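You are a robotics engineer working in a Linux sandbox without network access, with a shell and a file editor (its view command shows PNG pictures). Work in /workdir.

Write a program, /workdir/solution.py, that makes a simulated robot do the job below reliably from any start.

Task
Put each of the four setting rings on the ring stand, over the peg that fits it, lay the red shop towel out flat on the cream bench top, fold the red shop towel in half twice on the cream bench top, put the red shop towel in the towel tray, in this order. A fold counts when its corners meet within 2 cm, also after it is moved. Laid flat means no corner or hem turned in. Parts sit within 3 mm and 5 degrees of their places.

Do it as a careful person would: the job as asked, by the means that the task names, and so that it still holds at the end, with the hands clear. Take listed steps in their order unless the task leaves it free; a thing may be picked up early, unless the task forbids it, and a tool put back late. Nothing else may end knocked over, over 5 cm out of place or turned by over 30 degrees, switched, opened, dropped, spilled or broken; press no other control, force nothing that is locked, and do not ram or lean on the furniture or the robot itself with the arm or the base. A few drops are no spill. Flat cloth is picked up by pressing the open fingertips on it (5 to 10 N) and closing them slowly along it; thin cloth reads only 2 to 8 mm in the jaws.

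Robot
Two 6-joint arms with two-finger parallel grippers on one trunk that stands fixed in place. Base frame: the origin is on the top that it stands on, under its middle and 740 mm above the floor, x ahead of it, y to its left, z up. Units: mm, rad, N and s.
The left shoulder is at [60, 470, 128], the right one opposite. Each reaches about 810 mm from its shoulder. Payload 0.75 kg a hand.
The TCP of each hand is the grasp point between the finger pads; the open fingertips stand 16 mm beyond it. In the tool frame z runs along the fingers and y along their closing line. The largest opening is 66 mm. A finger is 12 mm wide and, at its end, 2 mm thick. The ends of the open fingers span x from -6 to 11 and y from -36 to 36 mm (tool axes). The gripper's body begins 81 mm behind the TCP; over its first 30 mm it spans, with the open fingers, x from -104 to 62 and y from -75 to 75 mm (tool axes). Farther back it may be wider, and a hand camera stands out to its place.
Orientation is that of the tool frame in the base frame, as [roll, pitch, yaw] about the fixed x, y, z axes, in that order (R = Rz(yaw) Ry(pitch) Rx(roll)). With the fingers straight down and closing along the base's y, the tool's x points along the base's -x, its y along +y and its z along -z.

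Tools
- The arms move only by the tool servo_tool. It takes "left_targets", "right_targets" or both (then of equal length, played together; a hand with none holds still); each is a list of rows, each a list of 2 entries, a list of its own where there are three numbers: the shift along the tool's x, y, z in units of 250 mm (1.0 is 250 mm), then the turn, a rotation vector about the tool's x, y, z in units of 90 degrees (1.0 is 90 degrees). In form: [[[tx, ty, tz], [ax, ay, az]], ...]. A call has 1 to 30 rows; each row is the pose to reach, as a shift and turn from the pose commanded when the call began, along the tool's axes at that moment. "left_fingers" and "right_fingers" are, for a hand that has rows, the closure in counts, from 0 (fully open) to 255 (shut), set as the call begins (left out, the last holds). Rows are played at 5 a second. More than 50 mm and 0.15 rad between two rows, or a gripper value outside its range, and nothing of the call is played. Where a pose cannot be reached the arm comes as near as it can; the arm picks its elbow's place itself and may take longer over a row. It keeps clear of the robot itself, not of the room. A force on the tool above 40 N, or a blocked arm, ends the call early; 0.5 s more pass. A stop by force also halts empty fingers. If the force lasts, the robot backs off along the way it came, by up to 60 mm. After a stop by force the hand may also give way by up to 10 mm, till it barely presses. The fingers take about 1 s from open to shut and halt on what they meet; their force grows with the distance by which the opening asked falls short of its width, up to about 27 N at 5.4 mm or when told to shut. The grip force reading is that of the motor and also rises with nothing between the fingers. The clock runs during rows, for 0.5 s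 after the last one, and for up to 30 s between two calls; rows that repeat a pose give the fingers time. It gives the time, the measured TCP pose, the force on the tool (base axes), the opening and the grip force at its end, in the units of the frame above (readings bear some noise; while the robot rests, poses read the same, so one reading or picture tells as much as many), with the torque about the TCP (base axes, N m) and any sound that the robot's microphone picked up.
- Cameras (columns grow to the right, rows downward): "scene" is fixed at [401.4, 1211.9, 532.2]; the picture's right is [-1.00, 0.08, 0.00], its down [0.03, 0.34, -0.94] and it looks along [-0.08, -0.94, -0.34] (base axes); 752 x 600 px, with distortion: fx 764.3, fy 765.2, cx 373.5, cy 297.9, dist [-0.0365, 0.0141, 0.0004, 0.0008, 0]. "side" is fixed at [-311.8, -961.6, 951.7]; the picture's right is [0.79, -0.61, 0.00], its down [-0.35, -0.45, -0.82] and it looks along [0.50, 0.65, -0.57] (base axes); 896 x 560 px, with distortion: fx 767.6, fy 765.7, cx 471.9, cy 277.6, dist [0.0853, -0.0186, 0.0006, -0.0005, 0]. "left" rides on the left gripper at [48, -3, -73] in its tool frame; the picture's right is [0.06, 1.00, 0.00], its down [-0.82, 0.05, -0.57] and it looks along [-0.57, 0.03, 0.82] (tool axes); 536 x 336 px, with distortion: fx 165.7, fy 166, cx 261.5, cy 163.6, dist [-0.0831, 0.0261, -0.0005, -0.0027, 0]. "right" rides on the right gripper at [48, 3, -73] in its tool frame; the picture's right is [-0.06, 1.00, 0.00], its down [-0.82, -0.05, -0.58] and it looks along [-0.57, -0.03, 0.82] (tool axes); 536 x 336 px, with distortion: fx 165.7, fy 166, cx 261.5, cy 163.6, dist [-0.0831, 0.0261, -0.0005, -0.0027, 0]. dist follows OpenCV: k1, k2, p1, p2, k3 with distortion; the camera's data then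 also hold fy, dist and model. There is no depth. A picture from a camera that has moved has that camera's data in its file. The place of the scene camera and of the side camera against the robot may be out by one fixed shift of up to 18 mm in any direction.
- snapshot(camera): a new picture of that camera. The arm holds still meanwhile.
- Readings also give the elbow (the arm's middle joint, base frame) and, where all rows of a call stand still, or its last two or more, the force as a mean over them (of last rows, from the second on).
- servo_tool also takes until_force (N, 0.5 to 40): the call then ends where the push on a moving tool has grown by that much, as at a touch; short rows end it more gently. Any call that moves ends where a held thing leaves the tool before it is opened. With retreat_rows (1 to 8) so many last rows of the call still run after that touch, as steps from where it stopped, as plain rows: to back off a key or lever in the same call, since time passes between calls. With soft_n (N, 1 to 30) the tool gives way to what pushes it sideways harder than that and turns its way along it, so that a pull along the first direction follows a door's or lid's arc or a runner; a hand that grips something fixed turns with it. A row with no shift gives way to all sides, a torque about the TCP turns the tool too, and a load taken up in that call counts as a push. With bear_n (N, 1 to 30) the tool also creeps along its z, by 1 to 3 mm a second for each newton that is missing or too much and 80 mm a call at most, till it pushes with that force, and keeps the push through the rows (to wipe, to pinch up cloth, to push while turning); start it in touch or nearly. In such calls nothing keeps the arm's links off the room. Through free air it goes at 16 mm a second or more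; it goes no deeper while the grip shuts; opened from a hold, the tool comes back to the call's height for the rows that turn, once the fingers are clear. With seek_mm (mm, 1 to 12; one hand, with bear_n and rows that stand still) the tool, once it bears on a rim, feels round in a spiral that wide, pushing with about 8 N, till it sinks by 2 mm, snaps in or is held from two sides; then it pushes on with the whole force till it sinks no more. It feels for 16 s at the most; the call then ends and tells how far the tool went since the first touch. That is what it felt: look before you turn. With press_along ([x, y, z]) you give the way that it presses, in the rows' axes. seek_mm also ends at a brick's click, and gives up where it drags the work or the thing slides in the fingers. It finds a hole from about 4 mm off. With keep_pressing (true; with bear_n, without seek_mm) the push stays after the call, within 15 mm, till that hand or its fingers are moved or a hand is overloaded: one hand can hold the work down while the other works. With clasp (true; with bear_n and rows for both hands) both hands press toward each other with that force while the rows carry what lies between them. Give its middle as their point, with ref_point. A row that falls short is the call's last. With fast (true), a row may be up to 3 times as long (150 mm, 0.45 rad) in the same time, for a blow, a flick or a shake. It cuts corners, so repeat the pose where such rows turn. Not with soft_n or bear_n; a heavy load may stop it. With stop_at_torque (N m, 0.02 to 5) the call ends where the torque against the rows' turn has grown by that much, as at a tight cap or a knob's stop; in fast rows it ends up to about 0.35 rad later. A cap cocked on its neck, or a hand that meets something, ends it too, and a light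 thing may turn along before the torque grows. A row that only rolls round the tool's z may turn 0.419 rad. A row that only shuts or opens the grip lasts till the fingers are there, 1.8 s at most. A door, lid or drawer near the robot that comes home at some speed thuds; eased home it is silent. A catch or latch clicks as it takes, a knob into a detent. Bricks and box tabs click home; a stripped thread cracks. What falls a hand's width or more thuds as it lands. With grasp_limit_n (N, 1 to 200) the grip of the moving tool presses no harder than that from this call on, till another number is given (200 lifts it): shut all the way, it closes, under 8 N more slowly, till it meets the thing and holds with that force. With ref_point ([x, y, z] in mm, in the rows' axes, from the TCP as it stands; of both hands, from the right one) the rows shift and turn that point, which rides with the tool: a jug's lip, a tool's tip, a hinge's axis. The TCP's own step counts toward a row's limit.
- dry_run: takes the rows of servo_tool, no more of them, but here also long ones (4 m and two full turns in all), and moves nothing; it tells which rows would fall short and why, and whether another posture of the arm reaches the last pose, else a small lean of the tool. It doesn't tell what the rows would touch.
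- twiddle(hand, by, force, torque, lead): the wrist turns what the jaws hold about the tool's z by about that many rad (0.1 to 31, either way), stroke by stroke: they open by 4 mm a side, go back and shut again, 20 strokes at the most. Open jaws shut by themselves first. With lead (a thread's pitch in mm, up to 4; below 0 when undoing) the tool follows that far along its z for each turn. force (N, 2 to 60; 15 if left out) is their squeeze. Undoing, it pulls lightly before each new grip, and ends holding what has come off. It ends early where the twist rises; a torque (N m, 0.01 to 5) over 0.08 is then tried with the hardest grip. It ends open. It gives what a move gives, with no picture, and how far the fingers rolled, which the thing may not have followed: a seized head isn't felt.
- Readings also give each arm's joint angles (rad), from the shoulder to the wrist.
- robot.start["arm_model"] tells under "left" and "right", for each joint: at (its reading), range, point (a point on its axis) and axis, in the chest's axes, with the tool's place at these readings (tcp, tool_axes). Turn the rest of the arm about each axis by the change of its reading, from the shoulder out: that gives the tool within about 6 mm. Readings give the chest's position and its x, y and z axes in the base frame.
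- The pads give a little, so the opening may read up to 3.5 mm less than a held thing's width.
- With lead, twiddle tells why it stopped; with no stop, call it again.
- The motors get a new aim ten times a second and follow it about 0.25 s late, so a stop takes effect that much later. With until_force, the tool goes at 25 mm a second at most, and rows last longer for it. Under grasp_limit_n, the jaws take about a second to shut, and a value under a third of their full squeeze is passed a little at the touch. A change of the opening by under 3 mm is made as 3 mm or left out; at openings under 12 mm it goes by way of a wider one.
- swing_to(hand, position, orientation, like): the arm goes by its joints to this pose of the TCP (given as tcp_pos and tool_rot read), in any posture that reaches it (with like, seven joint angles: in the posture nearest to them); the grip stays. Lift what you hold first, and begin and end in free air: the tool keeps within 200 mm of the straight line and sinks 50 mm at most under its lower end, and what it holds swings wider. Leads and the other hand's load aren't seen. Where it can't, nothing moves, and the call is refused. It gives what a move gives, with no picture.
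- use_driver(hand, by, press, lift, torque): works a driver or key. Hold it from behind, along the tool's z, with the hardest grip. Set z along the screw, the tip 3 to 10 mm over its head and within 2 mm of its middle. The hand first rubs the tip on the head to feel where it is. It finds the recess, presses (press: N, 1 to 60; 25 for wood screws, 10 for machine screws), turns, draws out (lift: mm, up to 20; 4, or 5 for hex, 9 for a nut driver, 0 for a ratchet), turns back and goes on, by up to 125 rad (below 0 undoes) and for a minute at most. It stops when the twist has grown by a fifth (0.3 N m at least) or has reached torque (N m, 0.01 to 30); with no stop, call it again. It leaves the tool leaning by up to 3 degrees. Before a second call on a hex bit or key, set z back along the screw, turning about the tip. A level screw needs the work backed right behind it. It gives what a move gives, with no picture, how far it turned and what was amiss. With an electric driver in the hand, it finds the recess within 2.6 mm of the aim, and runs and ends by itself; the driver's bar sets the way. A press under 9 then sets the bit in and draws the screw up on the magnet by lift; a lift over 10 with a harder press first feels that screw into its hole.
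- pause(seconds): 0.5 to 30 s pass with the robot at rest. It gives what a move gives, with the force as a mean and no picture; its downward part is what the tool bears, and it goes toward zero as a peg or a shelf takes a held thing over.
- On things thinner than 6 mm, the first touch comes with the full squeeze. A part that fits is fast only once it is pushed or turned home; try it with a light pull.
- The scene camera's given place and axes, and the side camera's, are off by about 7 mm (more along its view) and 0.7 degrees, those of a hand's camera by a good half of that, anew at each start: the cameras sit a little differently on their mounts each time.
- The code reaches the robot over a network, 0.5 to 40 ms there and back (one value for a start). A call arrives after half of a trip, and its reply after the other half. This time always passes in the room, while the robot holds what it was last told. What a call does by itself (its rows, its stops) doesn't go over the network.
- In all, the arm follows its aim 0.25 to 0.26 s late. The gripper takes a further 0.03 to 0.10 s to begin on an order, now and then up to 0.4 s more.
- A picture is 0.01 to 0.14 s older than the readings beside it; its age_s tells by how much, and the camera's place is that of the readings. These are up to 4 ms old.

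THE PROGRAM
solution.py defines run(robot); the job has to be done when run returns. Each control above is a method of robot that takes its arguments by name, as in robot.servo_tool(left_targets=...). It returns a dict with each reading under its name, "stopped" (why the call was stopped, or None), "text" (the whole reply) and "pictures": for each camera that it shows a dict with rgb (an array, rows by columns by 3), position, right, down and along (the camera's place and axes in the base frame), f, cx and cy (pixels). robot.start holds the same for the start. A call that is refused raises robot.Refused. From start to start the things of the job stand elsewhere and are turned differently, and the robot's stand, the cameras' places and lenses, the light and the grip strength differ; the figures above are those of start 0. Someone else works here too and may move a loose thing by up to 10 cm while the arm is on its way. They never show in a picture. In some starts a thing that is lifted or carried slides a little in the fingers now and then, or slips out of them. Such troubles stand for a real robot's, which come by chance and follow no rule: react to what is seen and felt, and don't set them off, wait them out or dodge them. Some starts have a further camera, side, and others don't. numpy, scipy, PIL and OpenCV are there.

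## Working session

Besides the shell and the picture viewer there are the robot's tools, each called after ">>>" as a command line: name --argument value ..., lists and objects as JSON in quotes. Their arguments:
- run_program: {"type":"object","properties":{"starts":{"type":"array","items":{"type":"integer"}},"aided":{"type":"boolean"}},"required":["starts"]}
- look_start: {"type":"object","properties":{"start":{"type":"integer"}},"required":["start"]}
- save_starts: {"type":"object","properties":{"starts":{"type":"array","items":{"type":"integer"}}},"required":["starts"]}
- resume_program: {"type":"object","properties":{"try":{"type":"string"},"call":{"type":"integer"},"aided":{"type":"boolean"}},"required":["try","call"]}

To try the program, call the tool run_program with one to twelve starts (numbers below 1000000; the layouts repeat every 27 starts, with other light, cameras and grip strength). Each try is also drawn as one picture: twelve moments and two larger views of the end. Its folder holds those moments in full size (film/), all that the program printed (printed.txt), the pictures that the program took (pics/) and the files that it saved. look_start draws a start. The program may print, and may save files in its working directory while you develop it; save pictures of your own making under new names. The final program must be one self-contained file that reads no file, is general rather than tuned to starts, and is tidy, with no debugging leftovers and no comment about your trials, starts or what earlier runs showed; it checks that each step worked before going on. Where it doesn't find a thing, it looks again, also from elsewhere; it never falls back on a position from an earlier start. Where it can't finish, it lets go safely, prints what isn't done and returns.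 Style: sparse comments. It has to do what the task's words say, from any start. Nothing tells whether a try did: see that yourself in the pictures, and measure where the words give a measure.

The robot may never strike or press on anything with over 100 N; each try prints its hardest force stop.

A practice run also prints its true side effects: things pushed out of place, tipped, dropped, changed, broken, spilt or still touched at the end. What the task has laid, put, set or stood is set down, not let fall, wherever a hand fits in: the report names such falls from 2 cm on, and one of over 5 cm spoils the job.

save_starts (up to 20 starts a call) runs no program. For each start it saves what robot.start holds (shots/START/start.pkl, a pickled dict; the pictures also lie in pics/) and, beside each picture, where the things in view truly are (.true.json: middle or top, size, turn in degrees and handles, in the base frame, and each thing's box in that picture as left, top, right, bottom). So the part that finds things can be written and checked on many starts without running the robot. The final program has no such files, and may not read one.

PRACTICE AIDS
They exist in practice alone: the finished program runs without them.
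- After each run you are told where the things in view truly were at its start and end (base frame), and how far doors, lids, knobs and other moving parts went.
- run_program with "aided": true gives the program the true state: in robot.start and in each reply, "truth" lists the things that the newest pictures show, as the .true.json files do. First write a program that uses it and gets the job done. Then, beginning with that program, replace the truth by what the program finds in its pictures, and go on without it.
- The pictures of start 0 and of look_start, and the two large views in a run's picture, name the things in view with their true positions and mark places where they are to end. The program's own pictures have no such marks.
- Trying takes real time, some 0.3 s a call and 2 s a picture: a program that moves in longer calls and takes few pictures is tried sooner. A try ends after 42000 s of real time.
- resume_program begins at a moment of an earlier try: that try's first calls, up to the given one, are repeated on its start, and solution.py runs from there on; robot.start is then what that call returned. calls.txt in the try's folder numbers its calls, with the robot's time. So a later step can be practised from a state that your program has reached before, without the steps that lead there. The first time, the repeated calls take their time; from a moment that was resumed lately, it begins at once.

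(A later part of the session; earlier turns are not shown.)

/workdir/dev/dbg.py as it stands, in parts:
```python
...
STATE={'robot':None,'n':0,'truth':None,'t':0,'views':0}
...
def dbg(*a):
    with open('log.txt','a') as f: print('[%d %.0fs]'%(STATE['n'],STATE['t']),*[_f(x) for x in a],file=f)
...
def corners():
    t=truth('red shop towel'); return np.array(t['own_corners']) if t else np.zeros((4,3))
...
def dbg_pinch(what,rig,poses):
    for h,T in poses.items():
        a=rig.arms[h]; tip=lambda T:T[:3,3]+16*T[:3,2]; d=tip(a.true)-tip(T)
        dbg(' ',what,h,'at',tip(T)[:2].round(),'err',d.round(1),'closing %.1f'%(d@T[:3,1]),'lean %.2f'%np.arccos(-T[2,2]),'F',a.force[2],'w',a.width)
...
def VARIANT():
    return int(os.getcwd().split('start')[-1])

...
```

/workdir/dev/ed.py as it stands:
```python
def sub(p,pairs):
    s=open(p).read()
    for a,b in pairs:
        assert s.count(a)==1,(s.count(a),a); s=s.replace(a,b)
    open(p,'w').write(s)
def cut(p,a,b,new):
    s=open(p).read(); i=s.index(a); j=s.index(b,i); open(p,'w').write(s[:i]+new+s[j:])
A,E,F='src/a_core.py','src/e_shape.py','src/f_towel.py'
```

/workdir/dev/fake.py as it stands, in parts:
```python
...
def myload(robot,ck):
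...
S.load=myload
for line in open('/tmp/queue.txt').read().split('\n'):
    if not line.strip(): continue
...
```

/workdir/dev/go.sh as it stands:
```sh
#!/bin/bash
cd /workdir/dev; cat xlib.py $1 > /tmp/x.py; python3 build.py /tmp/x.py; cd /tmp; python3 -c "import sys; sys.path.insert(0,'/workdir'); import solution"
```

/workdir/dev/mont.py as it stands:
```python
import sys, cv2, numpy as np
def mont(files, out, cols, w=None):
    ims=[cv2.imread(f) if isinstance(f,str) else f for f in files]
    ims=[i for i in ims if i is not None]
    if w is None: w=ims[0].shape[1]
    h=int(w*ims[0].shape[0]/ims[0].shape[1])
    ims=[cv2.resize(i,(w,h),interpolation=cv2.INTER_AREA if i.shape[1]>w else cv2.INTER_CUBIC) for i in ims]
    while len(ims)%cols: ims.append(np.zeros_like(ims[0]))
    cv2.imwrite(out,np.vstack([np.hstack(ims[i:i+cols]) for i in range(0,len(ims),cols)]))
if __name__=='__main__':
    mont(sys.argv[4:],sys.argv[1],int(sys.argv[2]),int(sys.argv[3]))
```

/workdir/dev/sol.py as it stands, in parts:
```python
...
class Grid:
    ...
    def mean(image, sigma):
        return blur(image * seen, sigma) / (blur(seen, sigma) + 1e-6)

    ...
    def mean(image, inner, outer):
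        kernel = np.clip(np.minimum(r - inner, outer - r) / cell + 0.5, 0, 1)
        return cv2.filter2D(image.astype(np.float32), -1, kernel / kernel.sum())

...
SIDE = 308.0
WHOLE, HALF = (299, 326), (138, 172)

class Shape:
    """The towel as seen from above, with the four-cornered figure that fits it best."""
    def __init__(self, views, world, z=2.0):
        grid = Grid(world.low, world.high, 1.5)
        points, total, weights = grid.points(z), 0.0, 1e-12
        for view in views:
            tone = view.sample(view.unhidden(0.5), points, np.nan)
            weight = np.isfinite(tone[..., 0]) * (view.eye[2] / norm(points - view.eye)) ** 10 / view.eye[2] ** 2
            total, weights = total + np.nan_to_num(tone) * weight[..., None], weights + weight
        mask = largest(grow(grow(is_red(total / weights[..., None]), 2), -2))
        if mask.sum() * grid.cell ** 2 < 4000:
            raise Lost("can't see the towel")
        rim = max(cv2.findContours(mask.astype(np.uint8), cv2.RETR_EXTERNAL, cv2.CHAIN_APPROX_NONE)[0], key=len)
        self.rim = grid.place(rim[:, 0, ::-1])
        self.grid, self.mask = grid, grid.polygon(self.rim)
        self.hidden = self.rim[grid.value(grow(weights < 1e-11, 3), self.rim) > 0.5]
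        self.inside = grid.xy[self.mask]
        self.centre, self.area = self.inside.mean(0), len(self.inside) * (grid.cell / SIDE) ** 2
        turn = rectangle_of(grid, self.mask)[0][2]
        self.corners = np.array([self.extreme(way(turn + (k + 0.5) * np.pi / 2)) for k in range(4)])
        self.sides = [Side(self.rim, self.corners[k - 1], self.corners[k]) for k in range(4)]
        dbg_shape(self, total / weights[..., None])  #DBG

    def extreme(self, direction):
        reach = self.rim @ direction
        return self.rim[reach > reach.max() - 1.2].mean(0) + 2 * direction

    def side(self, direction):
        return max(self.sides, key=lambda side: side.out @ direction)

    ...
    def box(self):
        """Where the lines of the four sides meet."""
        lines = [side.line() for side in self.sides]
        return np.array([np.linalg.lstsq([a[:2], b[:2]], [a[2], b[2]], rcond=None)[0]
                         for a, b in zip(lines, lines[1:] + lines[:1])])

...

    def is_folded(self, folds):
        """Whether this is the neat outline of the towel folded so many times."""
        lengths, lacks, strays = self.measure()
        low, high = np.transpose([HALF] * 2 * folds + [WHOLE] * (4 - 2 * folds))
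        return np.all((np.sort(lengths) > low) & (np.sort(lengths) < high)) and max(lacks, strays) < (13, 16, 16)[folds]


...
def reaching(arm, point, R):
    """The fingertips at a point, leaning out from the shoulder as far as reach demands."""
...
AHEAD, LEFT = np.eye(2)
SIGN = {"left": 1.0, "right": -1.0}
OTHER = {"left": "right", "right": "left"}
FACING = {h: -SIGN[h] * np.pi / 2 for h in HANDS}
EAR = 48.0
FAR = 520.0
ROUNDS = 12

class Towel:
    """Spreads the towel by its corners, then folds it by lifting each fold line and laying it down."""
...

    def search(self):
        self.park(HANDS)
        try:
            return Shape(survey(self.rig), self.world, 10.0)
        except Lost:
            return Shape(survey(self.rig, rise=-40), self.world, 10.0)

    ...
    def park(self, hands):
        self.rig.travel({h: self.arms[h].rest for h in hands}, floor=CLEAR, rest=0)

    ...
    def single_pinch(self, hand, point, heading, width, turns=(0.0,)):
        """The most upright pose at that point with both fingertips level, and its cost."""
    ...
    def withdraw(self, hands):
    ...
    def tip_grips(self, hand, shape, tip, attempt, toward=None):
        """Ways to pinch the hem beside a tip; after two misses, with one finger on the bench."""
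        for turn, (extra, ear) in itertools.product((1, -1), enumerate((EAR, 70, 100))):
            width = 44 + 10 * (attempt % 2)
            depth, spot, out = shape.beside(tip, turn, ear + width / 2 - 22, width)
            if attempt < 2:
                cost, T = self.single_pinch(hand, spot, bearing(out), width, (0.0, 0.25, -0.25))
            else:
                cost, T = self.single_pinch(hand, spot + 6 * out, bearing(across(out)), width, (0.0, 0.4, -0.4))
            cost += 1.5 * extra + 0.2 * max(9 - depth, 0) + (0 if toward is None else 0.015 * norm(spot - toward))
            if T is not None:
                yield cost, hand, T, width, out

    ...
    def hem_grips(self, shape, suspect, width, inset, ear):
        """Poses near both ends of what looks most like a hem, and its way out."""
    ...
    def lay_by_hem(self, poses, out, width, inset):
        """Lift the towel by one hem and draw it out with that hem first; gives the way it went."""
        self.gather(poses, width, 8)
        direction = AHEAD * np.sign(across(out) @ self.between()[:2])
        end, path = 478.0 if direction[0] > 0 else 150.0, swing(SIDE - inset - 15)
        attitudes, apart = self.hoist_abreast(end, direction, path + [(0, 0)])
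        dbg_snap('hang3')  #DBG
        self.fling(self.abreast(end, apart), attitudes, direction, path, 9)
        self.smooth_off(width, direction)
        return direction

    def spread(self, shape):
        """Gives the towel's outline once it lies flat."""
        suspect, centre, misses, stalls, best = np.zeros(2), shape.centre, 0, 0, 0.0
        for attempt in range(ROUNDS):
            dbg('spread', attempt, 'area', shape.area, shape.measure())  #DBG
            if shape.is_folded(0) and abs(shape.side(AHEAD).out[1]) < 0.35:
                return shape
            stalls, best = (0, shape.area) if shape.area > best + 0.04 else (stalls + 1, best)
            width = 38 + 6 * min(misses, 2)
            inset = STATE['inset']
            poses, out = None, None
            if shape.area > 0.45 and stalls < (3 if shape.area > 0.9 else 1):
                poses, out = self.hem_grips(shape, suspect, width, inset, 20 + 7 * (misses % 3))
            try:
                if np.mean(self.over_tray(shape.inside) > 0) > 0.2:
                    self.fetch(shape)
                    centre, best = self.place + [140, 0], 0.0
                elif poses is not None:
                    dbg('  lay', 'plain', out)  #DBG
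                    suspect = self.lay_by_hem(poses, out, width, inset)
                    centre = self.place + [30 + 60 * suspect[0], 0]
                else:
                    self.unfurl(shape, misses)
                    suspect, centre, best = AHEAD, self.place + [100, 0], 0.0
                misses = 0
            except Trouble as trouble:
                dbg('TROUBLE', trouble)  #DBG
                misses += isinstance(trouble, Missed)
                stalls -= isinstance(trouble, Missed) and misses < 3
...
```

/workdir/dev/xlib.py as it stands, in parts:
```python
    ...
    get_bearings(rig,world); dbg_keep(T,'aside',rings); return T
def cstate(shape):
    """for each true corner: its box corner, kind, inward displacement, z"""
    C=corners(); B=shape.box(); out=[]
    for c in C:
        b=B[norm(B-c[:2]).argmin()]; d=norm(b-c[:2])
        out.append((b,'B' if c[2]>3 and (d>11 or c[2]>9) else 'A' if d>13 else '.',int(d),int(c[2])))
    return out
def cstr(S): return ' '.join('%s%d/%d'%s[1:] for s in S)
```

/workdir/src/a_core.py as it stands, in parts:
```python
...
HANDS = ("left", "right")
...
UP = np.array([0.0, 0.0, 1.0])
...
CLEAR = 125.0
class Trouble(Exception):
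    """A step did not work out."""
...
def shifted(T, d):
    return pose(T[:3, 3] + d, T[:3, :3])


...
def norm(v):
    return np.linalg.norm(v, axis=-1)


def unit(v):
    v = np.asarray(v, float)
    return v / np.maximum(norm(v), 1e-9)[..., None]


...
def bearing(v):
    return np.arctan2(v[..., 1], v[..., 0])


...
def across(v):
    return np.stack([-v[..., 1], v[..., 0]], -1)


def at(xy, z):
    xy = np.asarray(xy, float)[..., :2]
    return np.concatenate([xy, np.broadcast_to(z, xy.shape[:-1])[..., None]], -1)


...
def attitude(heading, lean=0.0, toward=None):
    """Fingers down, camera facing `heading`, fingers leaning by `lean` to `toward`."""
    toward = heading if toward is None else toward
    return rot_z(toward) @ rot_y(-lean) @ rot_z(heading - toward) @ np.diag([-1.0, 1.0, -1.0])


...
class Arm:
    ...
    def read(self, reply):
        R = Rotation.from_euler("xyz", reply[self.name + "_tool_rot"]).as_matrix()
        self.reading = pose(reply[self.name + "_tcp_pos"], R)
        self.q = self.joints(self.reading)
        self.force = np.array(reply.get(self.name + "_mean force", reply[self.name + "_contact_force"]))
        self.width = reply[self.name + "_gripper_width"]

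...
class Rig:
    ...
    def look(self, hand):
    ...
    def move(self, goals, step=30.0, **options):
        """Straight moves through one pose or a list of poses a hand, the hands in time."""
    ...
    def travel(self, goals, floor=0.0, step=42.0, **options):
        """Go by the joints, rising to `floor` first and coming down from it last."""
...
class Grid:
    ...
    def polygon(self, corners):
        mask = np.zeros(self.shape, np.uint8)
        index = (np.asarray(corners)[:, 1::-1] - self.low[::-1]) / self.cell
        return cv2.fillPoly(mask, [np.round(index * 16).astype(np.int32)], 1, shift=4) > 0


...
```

```bash
cd /workdir; cat > dev/seq.py <<'E'
import sys,re,glob,numpy as np
for d in sorted(glob.glob('runs/%s_*'%sys.argv[1]),key=lambda d:int(d.split('start')[1])):
    if len(sys.argv)>2 and d.split('start')[1] not in sys.argv[2:]: continue
    o=[]; order=range(4)
    for l in open(d+'/log.txt').read().splitlines():
        n=l.split()[0][1:] if l.strip() else ''
        if ' hang1 ' in l: o.append('| U'+n)
        elif ' hang3 ' in l: o.append('| L'+n); order=np.argsort(np.array(eval(l.split('hang3')[1]))[:,2]); o.append('t%d%d'%tuple(sorted(order[:2])))
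        elif 'shape area' in l:
            a=l.split()[4][-3:] if l.split()[4][0]=='0' else '1.0'
            if o and re.fullmatch(r'\.\d\d|1\.0',o[-1]) and abs(float(o[-1])-float(a))<0.05: o.pop()
            o.append(a)
        elif 'CORNERS' in l: o.append('('+' '.join(x if x[0]!='.' else '.' for x in l.split()[3:])+')')
        elif 'TROUBLE' in l: o.append('!'+l.split('TROUBLE')[1][1:22].replace("the fingers didn't ca",'miss'))
        elif 'STAGE' in l: o.append('FLAT' if 'flat' in l else '| %s@%s %s'%(l.split()[3].upper(),n,re.search(r'near (\[.*?\])',l)[1].replace(' ','')))
        elif 'OP ' in l: o.append('| '+l.split('OP ')[1]+'@'+n)
        elif 'END' in l or 'FAILED' in l or 'Error' in l: o.append(l[:90])
    print(d[5:],' '.join(o))
E
python3 dev/seq.py 070; grep -h "flung [0-9]" runs/070_start13/log.txt | head
```

```text
070_start10 .23 | U139 .40 .50 | L173 t01 .64 | L197 t03 1.0 (. . . .) FLAT .52 | STEP1@228 [10,10,8,8] .26 | STEP2@244 [8,16,8,9] | U252 .23 .66 | L287 t23 1.0 (. . . .) | L311 t01 .89 (A33/3 A33/1 A13/3 .) | U335 .35 .48 | L368 t01 .83
070_start13 .24 | U138 .31 .61 | L174 t23 1.0 (. A19/1 . .) | L198 t01 1.0 (B12/4 A69/1 . .) | L225 t01 1.0 (. A69/1 . .) | L249 t01 .96 (A20/1 A44/1 . .) | U272 .38 .54 | U305 .28 .52 | L342 t12 .81 | L369 t01 .98 (B11/9 B42/7 B1/10 .)
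070_start21 .26 | U138 .37 .64 | L177 t23 1.0 (. . . .) FLAT .52 | STEP1@211 [6,8,8,6] .29 | STEP2@227 [7,7,18,18] | U235 .24 .55 | L272 t01 .71 | L296 t03 .90 (A25/3 . . B25/5) | L323 t12 .85 | U346 .36 .48
070_start37 .23 | U139 .38 .54 | L175 t01 .54 | U199 .33 .39 | U233 .34 .74 | L268 t12 .93 (. . . A38/1) | L292 t03 .97 (. A24/3 . .) | L316 t12 .89 (A17/1 . . A41/1) | U340 .43 .58 !miss .59
070_start40 .24 | U138 .43 .77 | L172 t23 1.0 (. A44/1 . .) | L196 t01 .89 (. A31/1 A33/1 A24/1) | U219 .38 .54 !miss .56 | L266 t03 .77 | L290 t12 1.0 (. B21/18 B12/13 B15/18) FLAT .52 | STEP1@321 [19,19,39,39] !stopped in row 14 (le .23 | U348 .39 .51
070_start48 .26 | U138 .39 .71 | L174 t23 .87 (A44/1 A51/1 . B38/7) | L198 t01 .95 (. . . A21/1) | L222 t23 .89 (A18/1 B43/5 . A22/1) !miss .89 (A17/1 B43/5 . A22/1) | U257 .39 .49 | L292 t02 .58 | L316 t23 .70 !miss .70 | L354 t01 .93 (. . B13/9 B33/4) | L378 t23 .88 (A41/1 A37/2 B14/14 B29/17)
070_start64 .23 | U139 .35 .55 | L171 t01 .63 | L195 t03 .93 (A31/1 . . B32/17) | L219 t12 .89 (A31/2 . . B31/4) | U242 .43 .52 | L277 t12 .73 | L301 t23 1.0 (. A13/3 . A32/1) | L325 t01 1.0 (. . B6/18 .) | L349 t23 1.0 (. . . .) FLAT .52
070_start67 .24 | U138 .37 .61 | L173 t23 1.0 (A14/1 . . .) FLAT .56 | STEP1@204 [47,21,21,47] | L213 t23 1.0 (. . . A50/1) | L237 t23 1.0 (. . . .) FLAT .53 | STEP1@268 [8,13,13,8] .27 | STEP2@284 [12,12,9,9] | U292 .18 .51 | L327 t03 .78 | L351 t12 .99 (. . B11/16 A16/1) | L375 t03 1.0 (. . . .)
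070_start75 .26 | U138 .39 .70 | L174 t23 1.0 (. . B9/14 .) FLAT .52 | STEP1@205 [9,7,7,9] .26 | STEP2@221 [6,11,6,10] | U229 .34 | U265 .32 .69 | L300 t23 1.0 (. . . B22/23) FLAT .53 | STEP1@331 [58,19,19,58] .27 | STEP2@347 [26,26,44,61] | U355 .30 .37
070_start91 .23 | U139 .33 .65 | L174 t23 .99 (. A13/1 . .) | L201 t01 1.0 (. . . B21/18) FLAT .52 | STEP1@232 [47,5,5,47] .25 | STEP2@248 [17,10,10,34] | U256 .24 .61 | L291 t03 .99 (. . . A30/1) | L319 t12 .94 (A18/1 . . A39/1) | L343 t03 .88 (. A33/1 A16/1 A37/1) !miss .87 (. A30/1 A19/1 A37/1) !miss .87 (. A31/1 A19/1 A39/1)
070_start94 .24 | U138 .24 .51 | L182 t12 .58 | L206 t23 .89 (. A15/1 . .) | L230 t01 .92 (. B11/14 . A35/2) | L254 t23 .93 (. A36/3 . A17/1) | L279 t01 .91 (. B22/24 A37/3 B26/11) | U302 .32 .45 | L336 t13 .43 !miss .45 | U374 .28 !stopped in row 4 (lef .19
070_start102 .26 | U138 .33 .66 | L173 t23 .88 (A48/1 A40/1 . .) | L197 t01 .89 (. A59/1 A39/1 B28/4) | U220 .32 .52 | L258 t01 .66 !miss .65 | L296 t03 .97 (. . B14/9 .) | L323 t12 .89 (A34/1 . . A40/1) | U346 .35 .50
[140 183s]   flung 6 [array([326.,  80., 194.])] 1.90
[157 220s]   flung 5 [array([281., 190.,  96.]), array([ 284., -116.,   98.])] 1.60
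[176 259s]   flung 5 [array([344., 168., 113.]), array([ 340., -103.,  105.])] 1.90
[200 300s]   flung 5 [array([285., 166., 112.]), array([ 288., -100.,  116.])] 1.50
[227 343s]   flung 5 [array([291., 165., 116.]), array([290., -94., 120.])] 1.60
[251 380s]   flung 5 [array([288., 164., 118.]), array([ 291., -100.,  118.])] 1.50
[274 427s]   flung 6 [array([331.,  78., 193.])] 2.00
[289 461s]   flung 5 [array([281., 188.,  97.]), array([ 281., -120.,   97.])] 1.50
[307 504s]   flung 6 [array([333.,  82., 189.])] 2.00
[322 535s]   flung 5 [array([279., 185.,  94.]), array([ 283., -116.,   98.])] 1.50
```

```bash
cd /workdir && python3 dev/mont.py /tmp/m.png 8 240 $(ls runs/070_start13/*shape.png | head -8) $(ls runs/070_start64/*shape.png | head -16) $(ls runs/070_start10/*shape.png | head -16| tail -8) $(ls runs/070_start67/*shape.png | head -8) $(ls runs/070_start48/*shape.png | head -8) ; grep -h "stopped" -B3 runs/070_start{40,94}/log.txt | cut -c1-250
```

```text
[326 552s]   shut right at [327. -98.] err [-2.4  3.4  3.5] closing 2.5 lean 0.10 F 9.53 w 3.00
[328 554s]   hoist 0.02 [0. 0.]
[329 559s] STRAYED left [ 14. -37. 104.  -3. -57.   9.] q [ 0.82  0.27  0.96 -0.06  1.88 -0.79] F [ 3.1 -3.8  3.7]
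[329 559s] TROUBLE stopped in row 14 (left hand): the held thing left the tool; the commanded pose is now the measured one
--
[385 693s]   hoist 1.61 [0.  2.1]
[387 701s]   stretch - 201.46 222.25 [array([ 5.6, -8.9,  3.7]), array([6.1, 7. , 4.3])]
[388 702s]   stretch - 222.25 238.88 [array([ 5. , -9.3,  3.6]), array([4.7, 9. , 3.9])]
[389 704s] TROUBLE stopped in row 4 (left hand): the held thing left the tool; the commanded pose is now the measured one
```

View /tmp/m.png

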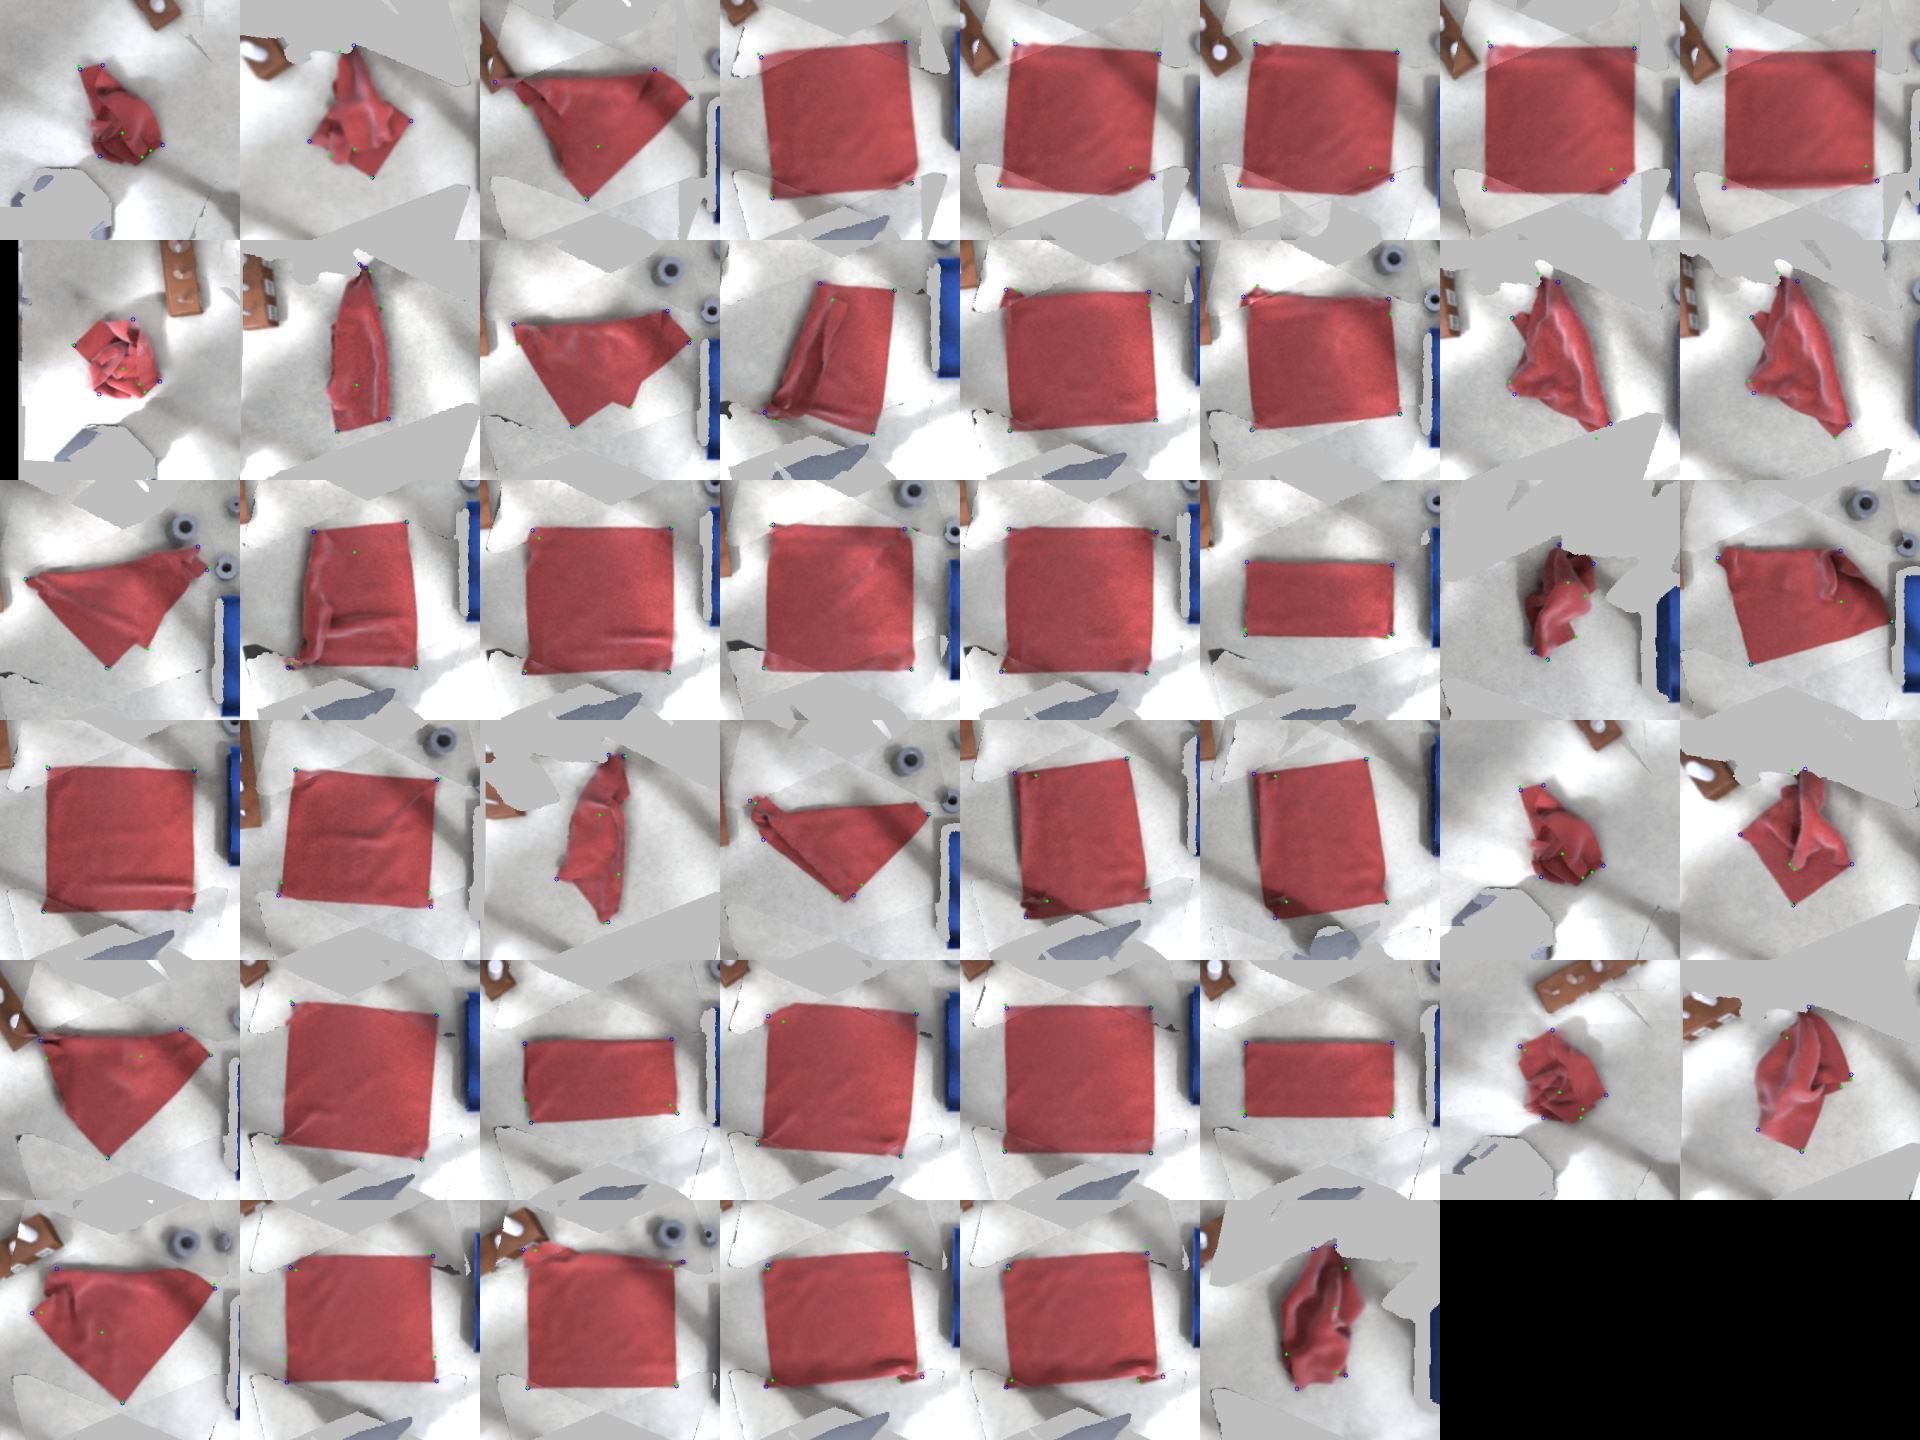

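```bash
cd /workdir && python3 dev/f1b.py 070 | sort -k2,3; python3 dev/f1.py 070 | sed 's/, /,/g'; cat > dev/trans2.py <<'E'
import sys,re,glob,numpy as np
from collections import Counter
N={}
for d in sorted(sum([glob.glob('runs/%s_*'%r) for r in sys.argv[1:]],[])):
    prev=None; job=None; var=int(d.split('start')[1])//27%2
    L=open(d+'/log.txt').read().splitlines()
    for i,l in enumerate(L):
        if ' VAR ' in l: var=l.split(' VAR ')[1]
        if ' hang3 ' in l: H=np.array(eval(l.split('hang3')[1])); job=np.argsort(H[:,2]),prev,'+' if H[:,0].mean()>315 else '-',var
        elif ' hang' in l: job=None
        if 'shape area' in l: prev=None
        if 'CORNERS' in l:
            prev=[('A' if int(x[1:].split('/')[0])>22 and int(x.split('/')[1])<4 else 'B' if x[0]=='B' and (int(x[1:].split('/')[0])>16 or int(x.split('/')[1])>12) else '.') for x in l.split()[3:]]
            if job:
                for k in range(4): N.setdefault(('trail',job[2]) if k in job[0][:2] else ('lead',str(job[3])),Counter())[(job[1][k] if job[1] else '?')+prev[k]]+=1
            job=None
for k in sorted(N): print(k,sorted(N[k].items()))
E
python3 dev/trans2.py 070 | sed "s/'//g"
```

```text
  3.6 070_start10 221 right pressed 4.0 inset 16 W 44 F 11 w 2.6  dz 2
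 -1.5 070_start10 221 left pressed -1.9 inset 18 W 44 F 11 w 3.0  dz -3
 -5.1 070_start21 204 right pressed -4.9 inset 18 W 44 F 12 w 2.4  dz 0
  1.3 070_start64 373 right pressed 1.6 inset 11 W 44 F 11 w 2.3  dz 4
 -1.3 070_start67 197 right pressed 0.5 inset 14 W 44 F 11 w 2.3  dz -1
 -2.0 070_start67 261 right pressed -1.2 inset 12 W 44 F 10 w 2.3  dz 3
 -2.9 070_start67 261 left pressed -3.3 inset 22 W 44 F 11 w 2.7  dz 5
 -4.0 070_start75 198 right pressed -3.5 inset 11 W 44 F 11 w 2.7  dz 2
 -3.5 070_start75 324 left pressed -3.8 inset 19 W 44 F 11 w 3.5  dz 1
  0.2 070_start91 225 right pressed 0.6 inset 17 W 44 F 11 w 3.1  dz -5
070_start10 221 turn -0.00 shear  -1 len [313,308,313,311] z [1,1,1,1] hang far-near [14,-3,2] [7,-6,-3] -> [9,-3] [7,-3]
070_start21 204 turn 0.01 shear   1 len [311,301,311,311] z [1,5,5,1] hang far-near [17,0,0] [3,-4,-2] -> [7,-3] [6,0]
070_start40 314 turn 0.01 shear -20 len [296,295,298,288] z [18,5,13,18] hang far-near [28,-11,-7] [29,-12,0] -> [-3,-9] [26,-11]
070_start64 373 turn -0.01 shear  -7 len [309,298,305,311] z [3,1,8,1] hang far-near [18,-10,4] [4,-7,5] -> [7,-13] [9,-3]
070_start67 197 turn -0.10 shear  -1 len [314,300,311,313] z [1,1,1,1] hang far-near [16,13,-1] [-3,10,40] -> [16,13] [45,11]
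070_start67 261 turn -0.01 shear  -2 len [315,310,313,313] z [3,3,1,1] hang far-near [21,-3,3] [2,-4,5] -> [12,-5] [7,-3]
070_start75 198 turn 0.01 shear   2 len [312,302,309,301] z [1,14,4,1] hang far-near [24,5,2] [3,-7,-2] -> [7,0] [9,0]
070_start75 324 turn 0.04 shear  28 len [292,309,310,289] z [8,23,6,8] hang far-near [42,28,15] [33,8,1] -> [43,39] [12,11]
070_start91 225 turn 0.00 shear -18 len [315,299,312,293] z [1,1,2,18] hang far-near [3,-5,-5] [25,-11,1] -> [4,-3] [37,-30]
(lead, 0) [(.., 13), (.B, 1), (?., 26), (A., 1), (AA, 1), (B., 1), (BB, 1)]
(lead, 1) [(.., 9), (.A, 12), (.B, 4), (?., 12), (?A, 6), (?B, 2), (AA, 1), (B., 1), (BA, 1)]
(trail, +) [(.., 17), (.A, 3), (.B, 2), (?., 1), (?B, 3), (A., 4), (AA, 4), (AB, 1), (BB, 1)]
(trail, -) [(.., 9), (?., 31), (?A, 5), (?B, 6), (A., 3), (AA, 1), (B., 1)]
```

```bash
cd /workdir && grep -h " hover " runs/070_*/log.txt | python3 -c "
import sys,re,numpy as np
z=np.array([float(re.search(r'err \[(.*?)\]',l)[1].split()[2]) for l in sys.stdin]); print('hover z',np.percentile(z,[1,10,25,50,75,90,99]))"; grep -h " pressed .*w 38" runs/070_*/log.txt | python3 -c "
import sys,re,numpy as np
z=np.array([float(re.search(r'err \[(.*?)\]',l)[1].split()[2]) for l in sys.stdin]); print('pressed z',np.percentile(z,[1,10,25,50,75,90,99]))"; grep -h " hover .*w 38" runs/070_*/log.txt | python3 -c "
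import sys,re,numpy as np
z=np.array([float(re.search(r'err \[(.*?)\]',l)[1].split()[2]) for l in sys.stdin]); print('hover38 z',np.percentile(z,[1,10,25,50,75,90,99]))"; grep -h " spread [0-9]" runs/070_start13/log.txt | sed 's/np.float64//g' | cut -c1-150
python3 - <<'E'
import sys; sys.path.insert(0,'dev')
from ed import *
sub(E,[("self.grid, self.mask = grid, grid.polygon(self.rim)","self.views, self.grid, self.mask = views, grid, grid.polygon(self.rim)"),
("    def is_folded(self, folds):",'''    def blunt(self, depth=28.0):
        """About how much is missing from the tip of each corner."""
        depths = [(corner - self.inside) @ unit(corner - self.centre) for corner in self.corners]
        return np.array([np.sqrt(np.sum(d < d.min() + depth)) * self.grid.cell - depth for d in depths])

    def is_folded(self, folds):'''),
("WHOLE, HALF = (299, 326), (138, 172)","WHOLE, HALF = (294, 326), (138, 172)\nSHARP = 7.0")])
sub(F,[("    def search(self):",'''    def look_closely(self, shape):
        """The outline again, with each corner seen from right above."""
        views = list(shape.views)
        for x in (-1, 1):
            spots = {h: shape.extreme(unit([x, SIGN[h]])) + [8 * x, 30 * SIGN[h]] for h in HANDS}
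            self.rig.travel({h: reaching(self.arms[h], at(p, 125), attitude(FACING[h], -0.3))
                             for h, p in spots.items()}, floor=CLEAR)
            views += [self.rig.look(h) for h in HANDS]
        shape = Shape(views, self.world)  #DBG
        dbg_blunt(shape)  #DBG
        return shape  #DBG
        return Shape(views, self.world)

    def search(self):'''),
("    def spread(self, shape):",'''    def brush(self, corner, out):
        """Stroke outward just above a corner, which lays it down if it stands up."""
        hand = "left" if out[1] > 0 else "right"
        T = self.single_pinch(hand, corner + 30 * out, bearing(across(out)), 0, (0.0, 0.4, -0.4, 0.8, -0.8))[1]
        if T is not None:
            first, last = shifted(T, at(-80 * out, 6)), shifted(T, 6 * UP)
            self.park([OTHER[hand]])
            self.rig.travel({hand: shifted(first, 40 * UP)}, floor=CLEAR, widths={hand: 0}, rest=0)
            self.rig.move({hand: first}, step=7)  #DBG
            dbg_pinch('brush0', self.rig, {hand: T})  #DBG
            self.rig.move({hand: [first, last]}, step=7)
            dbg_pinch('brush1', self.rig, {hand: T})  #DBG
            self.withdraw([hand])

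    def tidy_corners(self, shape):
        shape = self.look_closely(shape)
        blunt = shape.corners[shape.blunt() > SHARP]
        for corner in blunt:
            dbg('OP brush%d' % norm(corners()[:, :2] - corner).argmin())  #DBG
            self.brush(corner, unit(corner - shape.centre))
        return self.look_closely(self.look(shape.centre)) if len(blunt) else shape

    def spread(self, shape):'''),
("""            if shape.is_folded(0) and abs(shape.side(AHEAD).out[1]) < 0.35:
                return shape
""","""            if shape.area > 0.94 and abs(shape.side(AHEAD).out[1]) < 0.35:
                shape = self.tidy_corners(shape)
                if shape.blunt().max() > SHARP:
                    suspect = 2 * unit(shape.corners[shape.blunt().argmax()] - shape.centre)
                elif shape.is_folded(0):
                    return shape
"""),
("inset = STATE['inset']","inset = width / 2 + 4"),
("478.0 if direction[0] > 0 else 150.0","512.0 if direction[0] > 0 else 155.0"),
("(3 if shape.area > 0.9 else 1)","(4 if shape.area > 0.85 else 1)"),
("enumerate((EAR, 70, 100))","enumerate((EAR, EAR + 22, EAR + 52))"),
("ROUNDS = 12","ROUNDS = 20"),
("centre = self.place + [30 + 60 * suspect[0], 0]","centre = self.place + [60 + 75 * suspect[0], 0]"),
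])
open('dev/dbg.py','a').write('''def cstate(shape):
    C=corners(); B=shape.box(); out=[]
    for c in C:
        b=B[np.linalg.norm(B-c[:2],axis=1).argmin()]; d=np.linalg.norm(b-c[:2])
        out.append((b,'B' if c[2]>3 and (d>11 or c[2]>9) else 'A' if d>13 else '.',int(d),int(c[2])))
    return out
def cstr(S): return ' '.join('%s%d/%d'%s[1:] for s in S)
def dbg_blunt(shape):
    b=shape.blunt(); dbg('CORNERS',*['%s%d/%d'%s[1:]+'/%.0f'%b[np.linalg.norm(shape.corners-s[0],axis=1).argmin()] for s in cstate(shape)])
''')
sub('dev/seq.py',[("x if x[0]!='.' else '.'","x if x[0]!='.' else '.'+''.join(x.split('/')[2:])")])
E
cat > dev/x_full.py <<'E'
_inspect=Towel.inspect
def _spy(s,c,f):
    if STATE['t']>LIMIT: raise Trouble('time')
    return _inspect(s,c,f)
Towel.inspect=_spy; LIMIT=1100
if 'start' in os.getcwd(): EAR=[48,75][VARIANT()%2]
E
dev/go.sh x_full.py; python3 - <<'E'
import sys; sys.path.insert(0,'/workdir/dev')
s=open('/workdir/dev/fake.py').read(); s=s[:s.index("for line in open")].replace("<=n]","<=n+6]")
exec(s)
S.STATE.update(inset=22,t0=0); S.dbg_blunt=lambda s:0
for ck,what in (('069_start13/ck_249','lay'),('069_start13/ck_249','tidy'),('069_start75/ck_285','tidy'),('069_start75/ck_285','lay')):
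  try:
    W=dict(stretch=0,spin=0,pitch=9,gap=999,room=999,low=999); T=myload(R,ck); sh=T.look(); T.rig.look=lambda h:sh.views[0]; print(sh.blunt()); S.SHARP=-9
    if what=='lay': T.lay_by_hem(*T.hem_grips(sh,-3*S.AHEAD,38,22,20),38,22)
    else: T.tidy_corners(sh)
    print(what,{k:round(float(v),2) for k,v in W.items()})
  except Exception: print(traceback.format_exc()[-400:])
E
```

```text
hover z [1.534 2.3   2.9   4.    5.1   7.26  8.7  ]
pressed z [-0.625  0.45   0.8    1.25   1.8    2.2    3.635]
hover38 z [1.565 2.    2.5   3.15  3.85  4.25  4.84 ]
[130 159s] spread 0 area 0.24 (array([ 38.18, 214.74, 193.35, 256.17]), (52.915228758542085), 308.0)
[165 233s] spread 1 area 0.61 (array([323.46, 303.61, 326.03,  79.42]), (12.405526293186007), (8.864231732423843))
[189 274s] spread 2 area 1.01 (array([309.94, 308.41, 306.47, 310.91]), (18.15004367870724), (13.756792878804452))
[216 317s] spread 3 area 1.01 (array([310.99, 312.37, 303.03, 313.23]), (28.219868665747462), (31.23856129194527))
[240 358s] spread 4 area 1.02 (array([307.71, 313.94, 308.85, 314.27]), (33.285320966452886), (35.551933729255786))
[264 396s] spread 5 area 0.96 (array([292.98, 314.57, 284.28, 313.1 ]), (6.352631377191129), (7.873452847744643))
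[297 473s] spread 6 area 0.54 (array([253.51, 202.53, 142.21, 403.21]), (26.797430036962574), 308.0)
[333 548s] spread 7 area 0.52 (array([274.85, 309.91,  33.56, 384.38]), (22.498324079341533), 308.0)
[360 597s] spread 8 area 0.81 (array([222.61, 335.02, 306.28, 268.29]), (24.46132709695352), 308.0)
[6.37 0.14 2.3  2.78]
lay {'stretch': 595.52, 'spin': 1.17, 'pitch': 1.0, 'gap': 8.82, 'room': 22.65, 'low': 36.72}
[6.37 0.14 2.3  2.78]
tidy {'stretch': 537.76, 'spin': 2.54, 'pitch': 0.77, 'gap': -23.45, 'room': 4.4, 'low': 39.48}
[ 5.31 -2.63 -1.13  8.8 ]
tidy {'stretch': 596.12, 'spin': 1.32, 'pitch': 0.83, 'gap': -14.66, 'room': 4.46, 'low': 39.42}
[ 5.31 -2.63 -1.13  8.8 ]
lay {'stretch': 597.8, 'spin': 1.44, 'pitch': 0.8, 'gap': 14.05, 'room': -17.49, 'low': 15.82}
```

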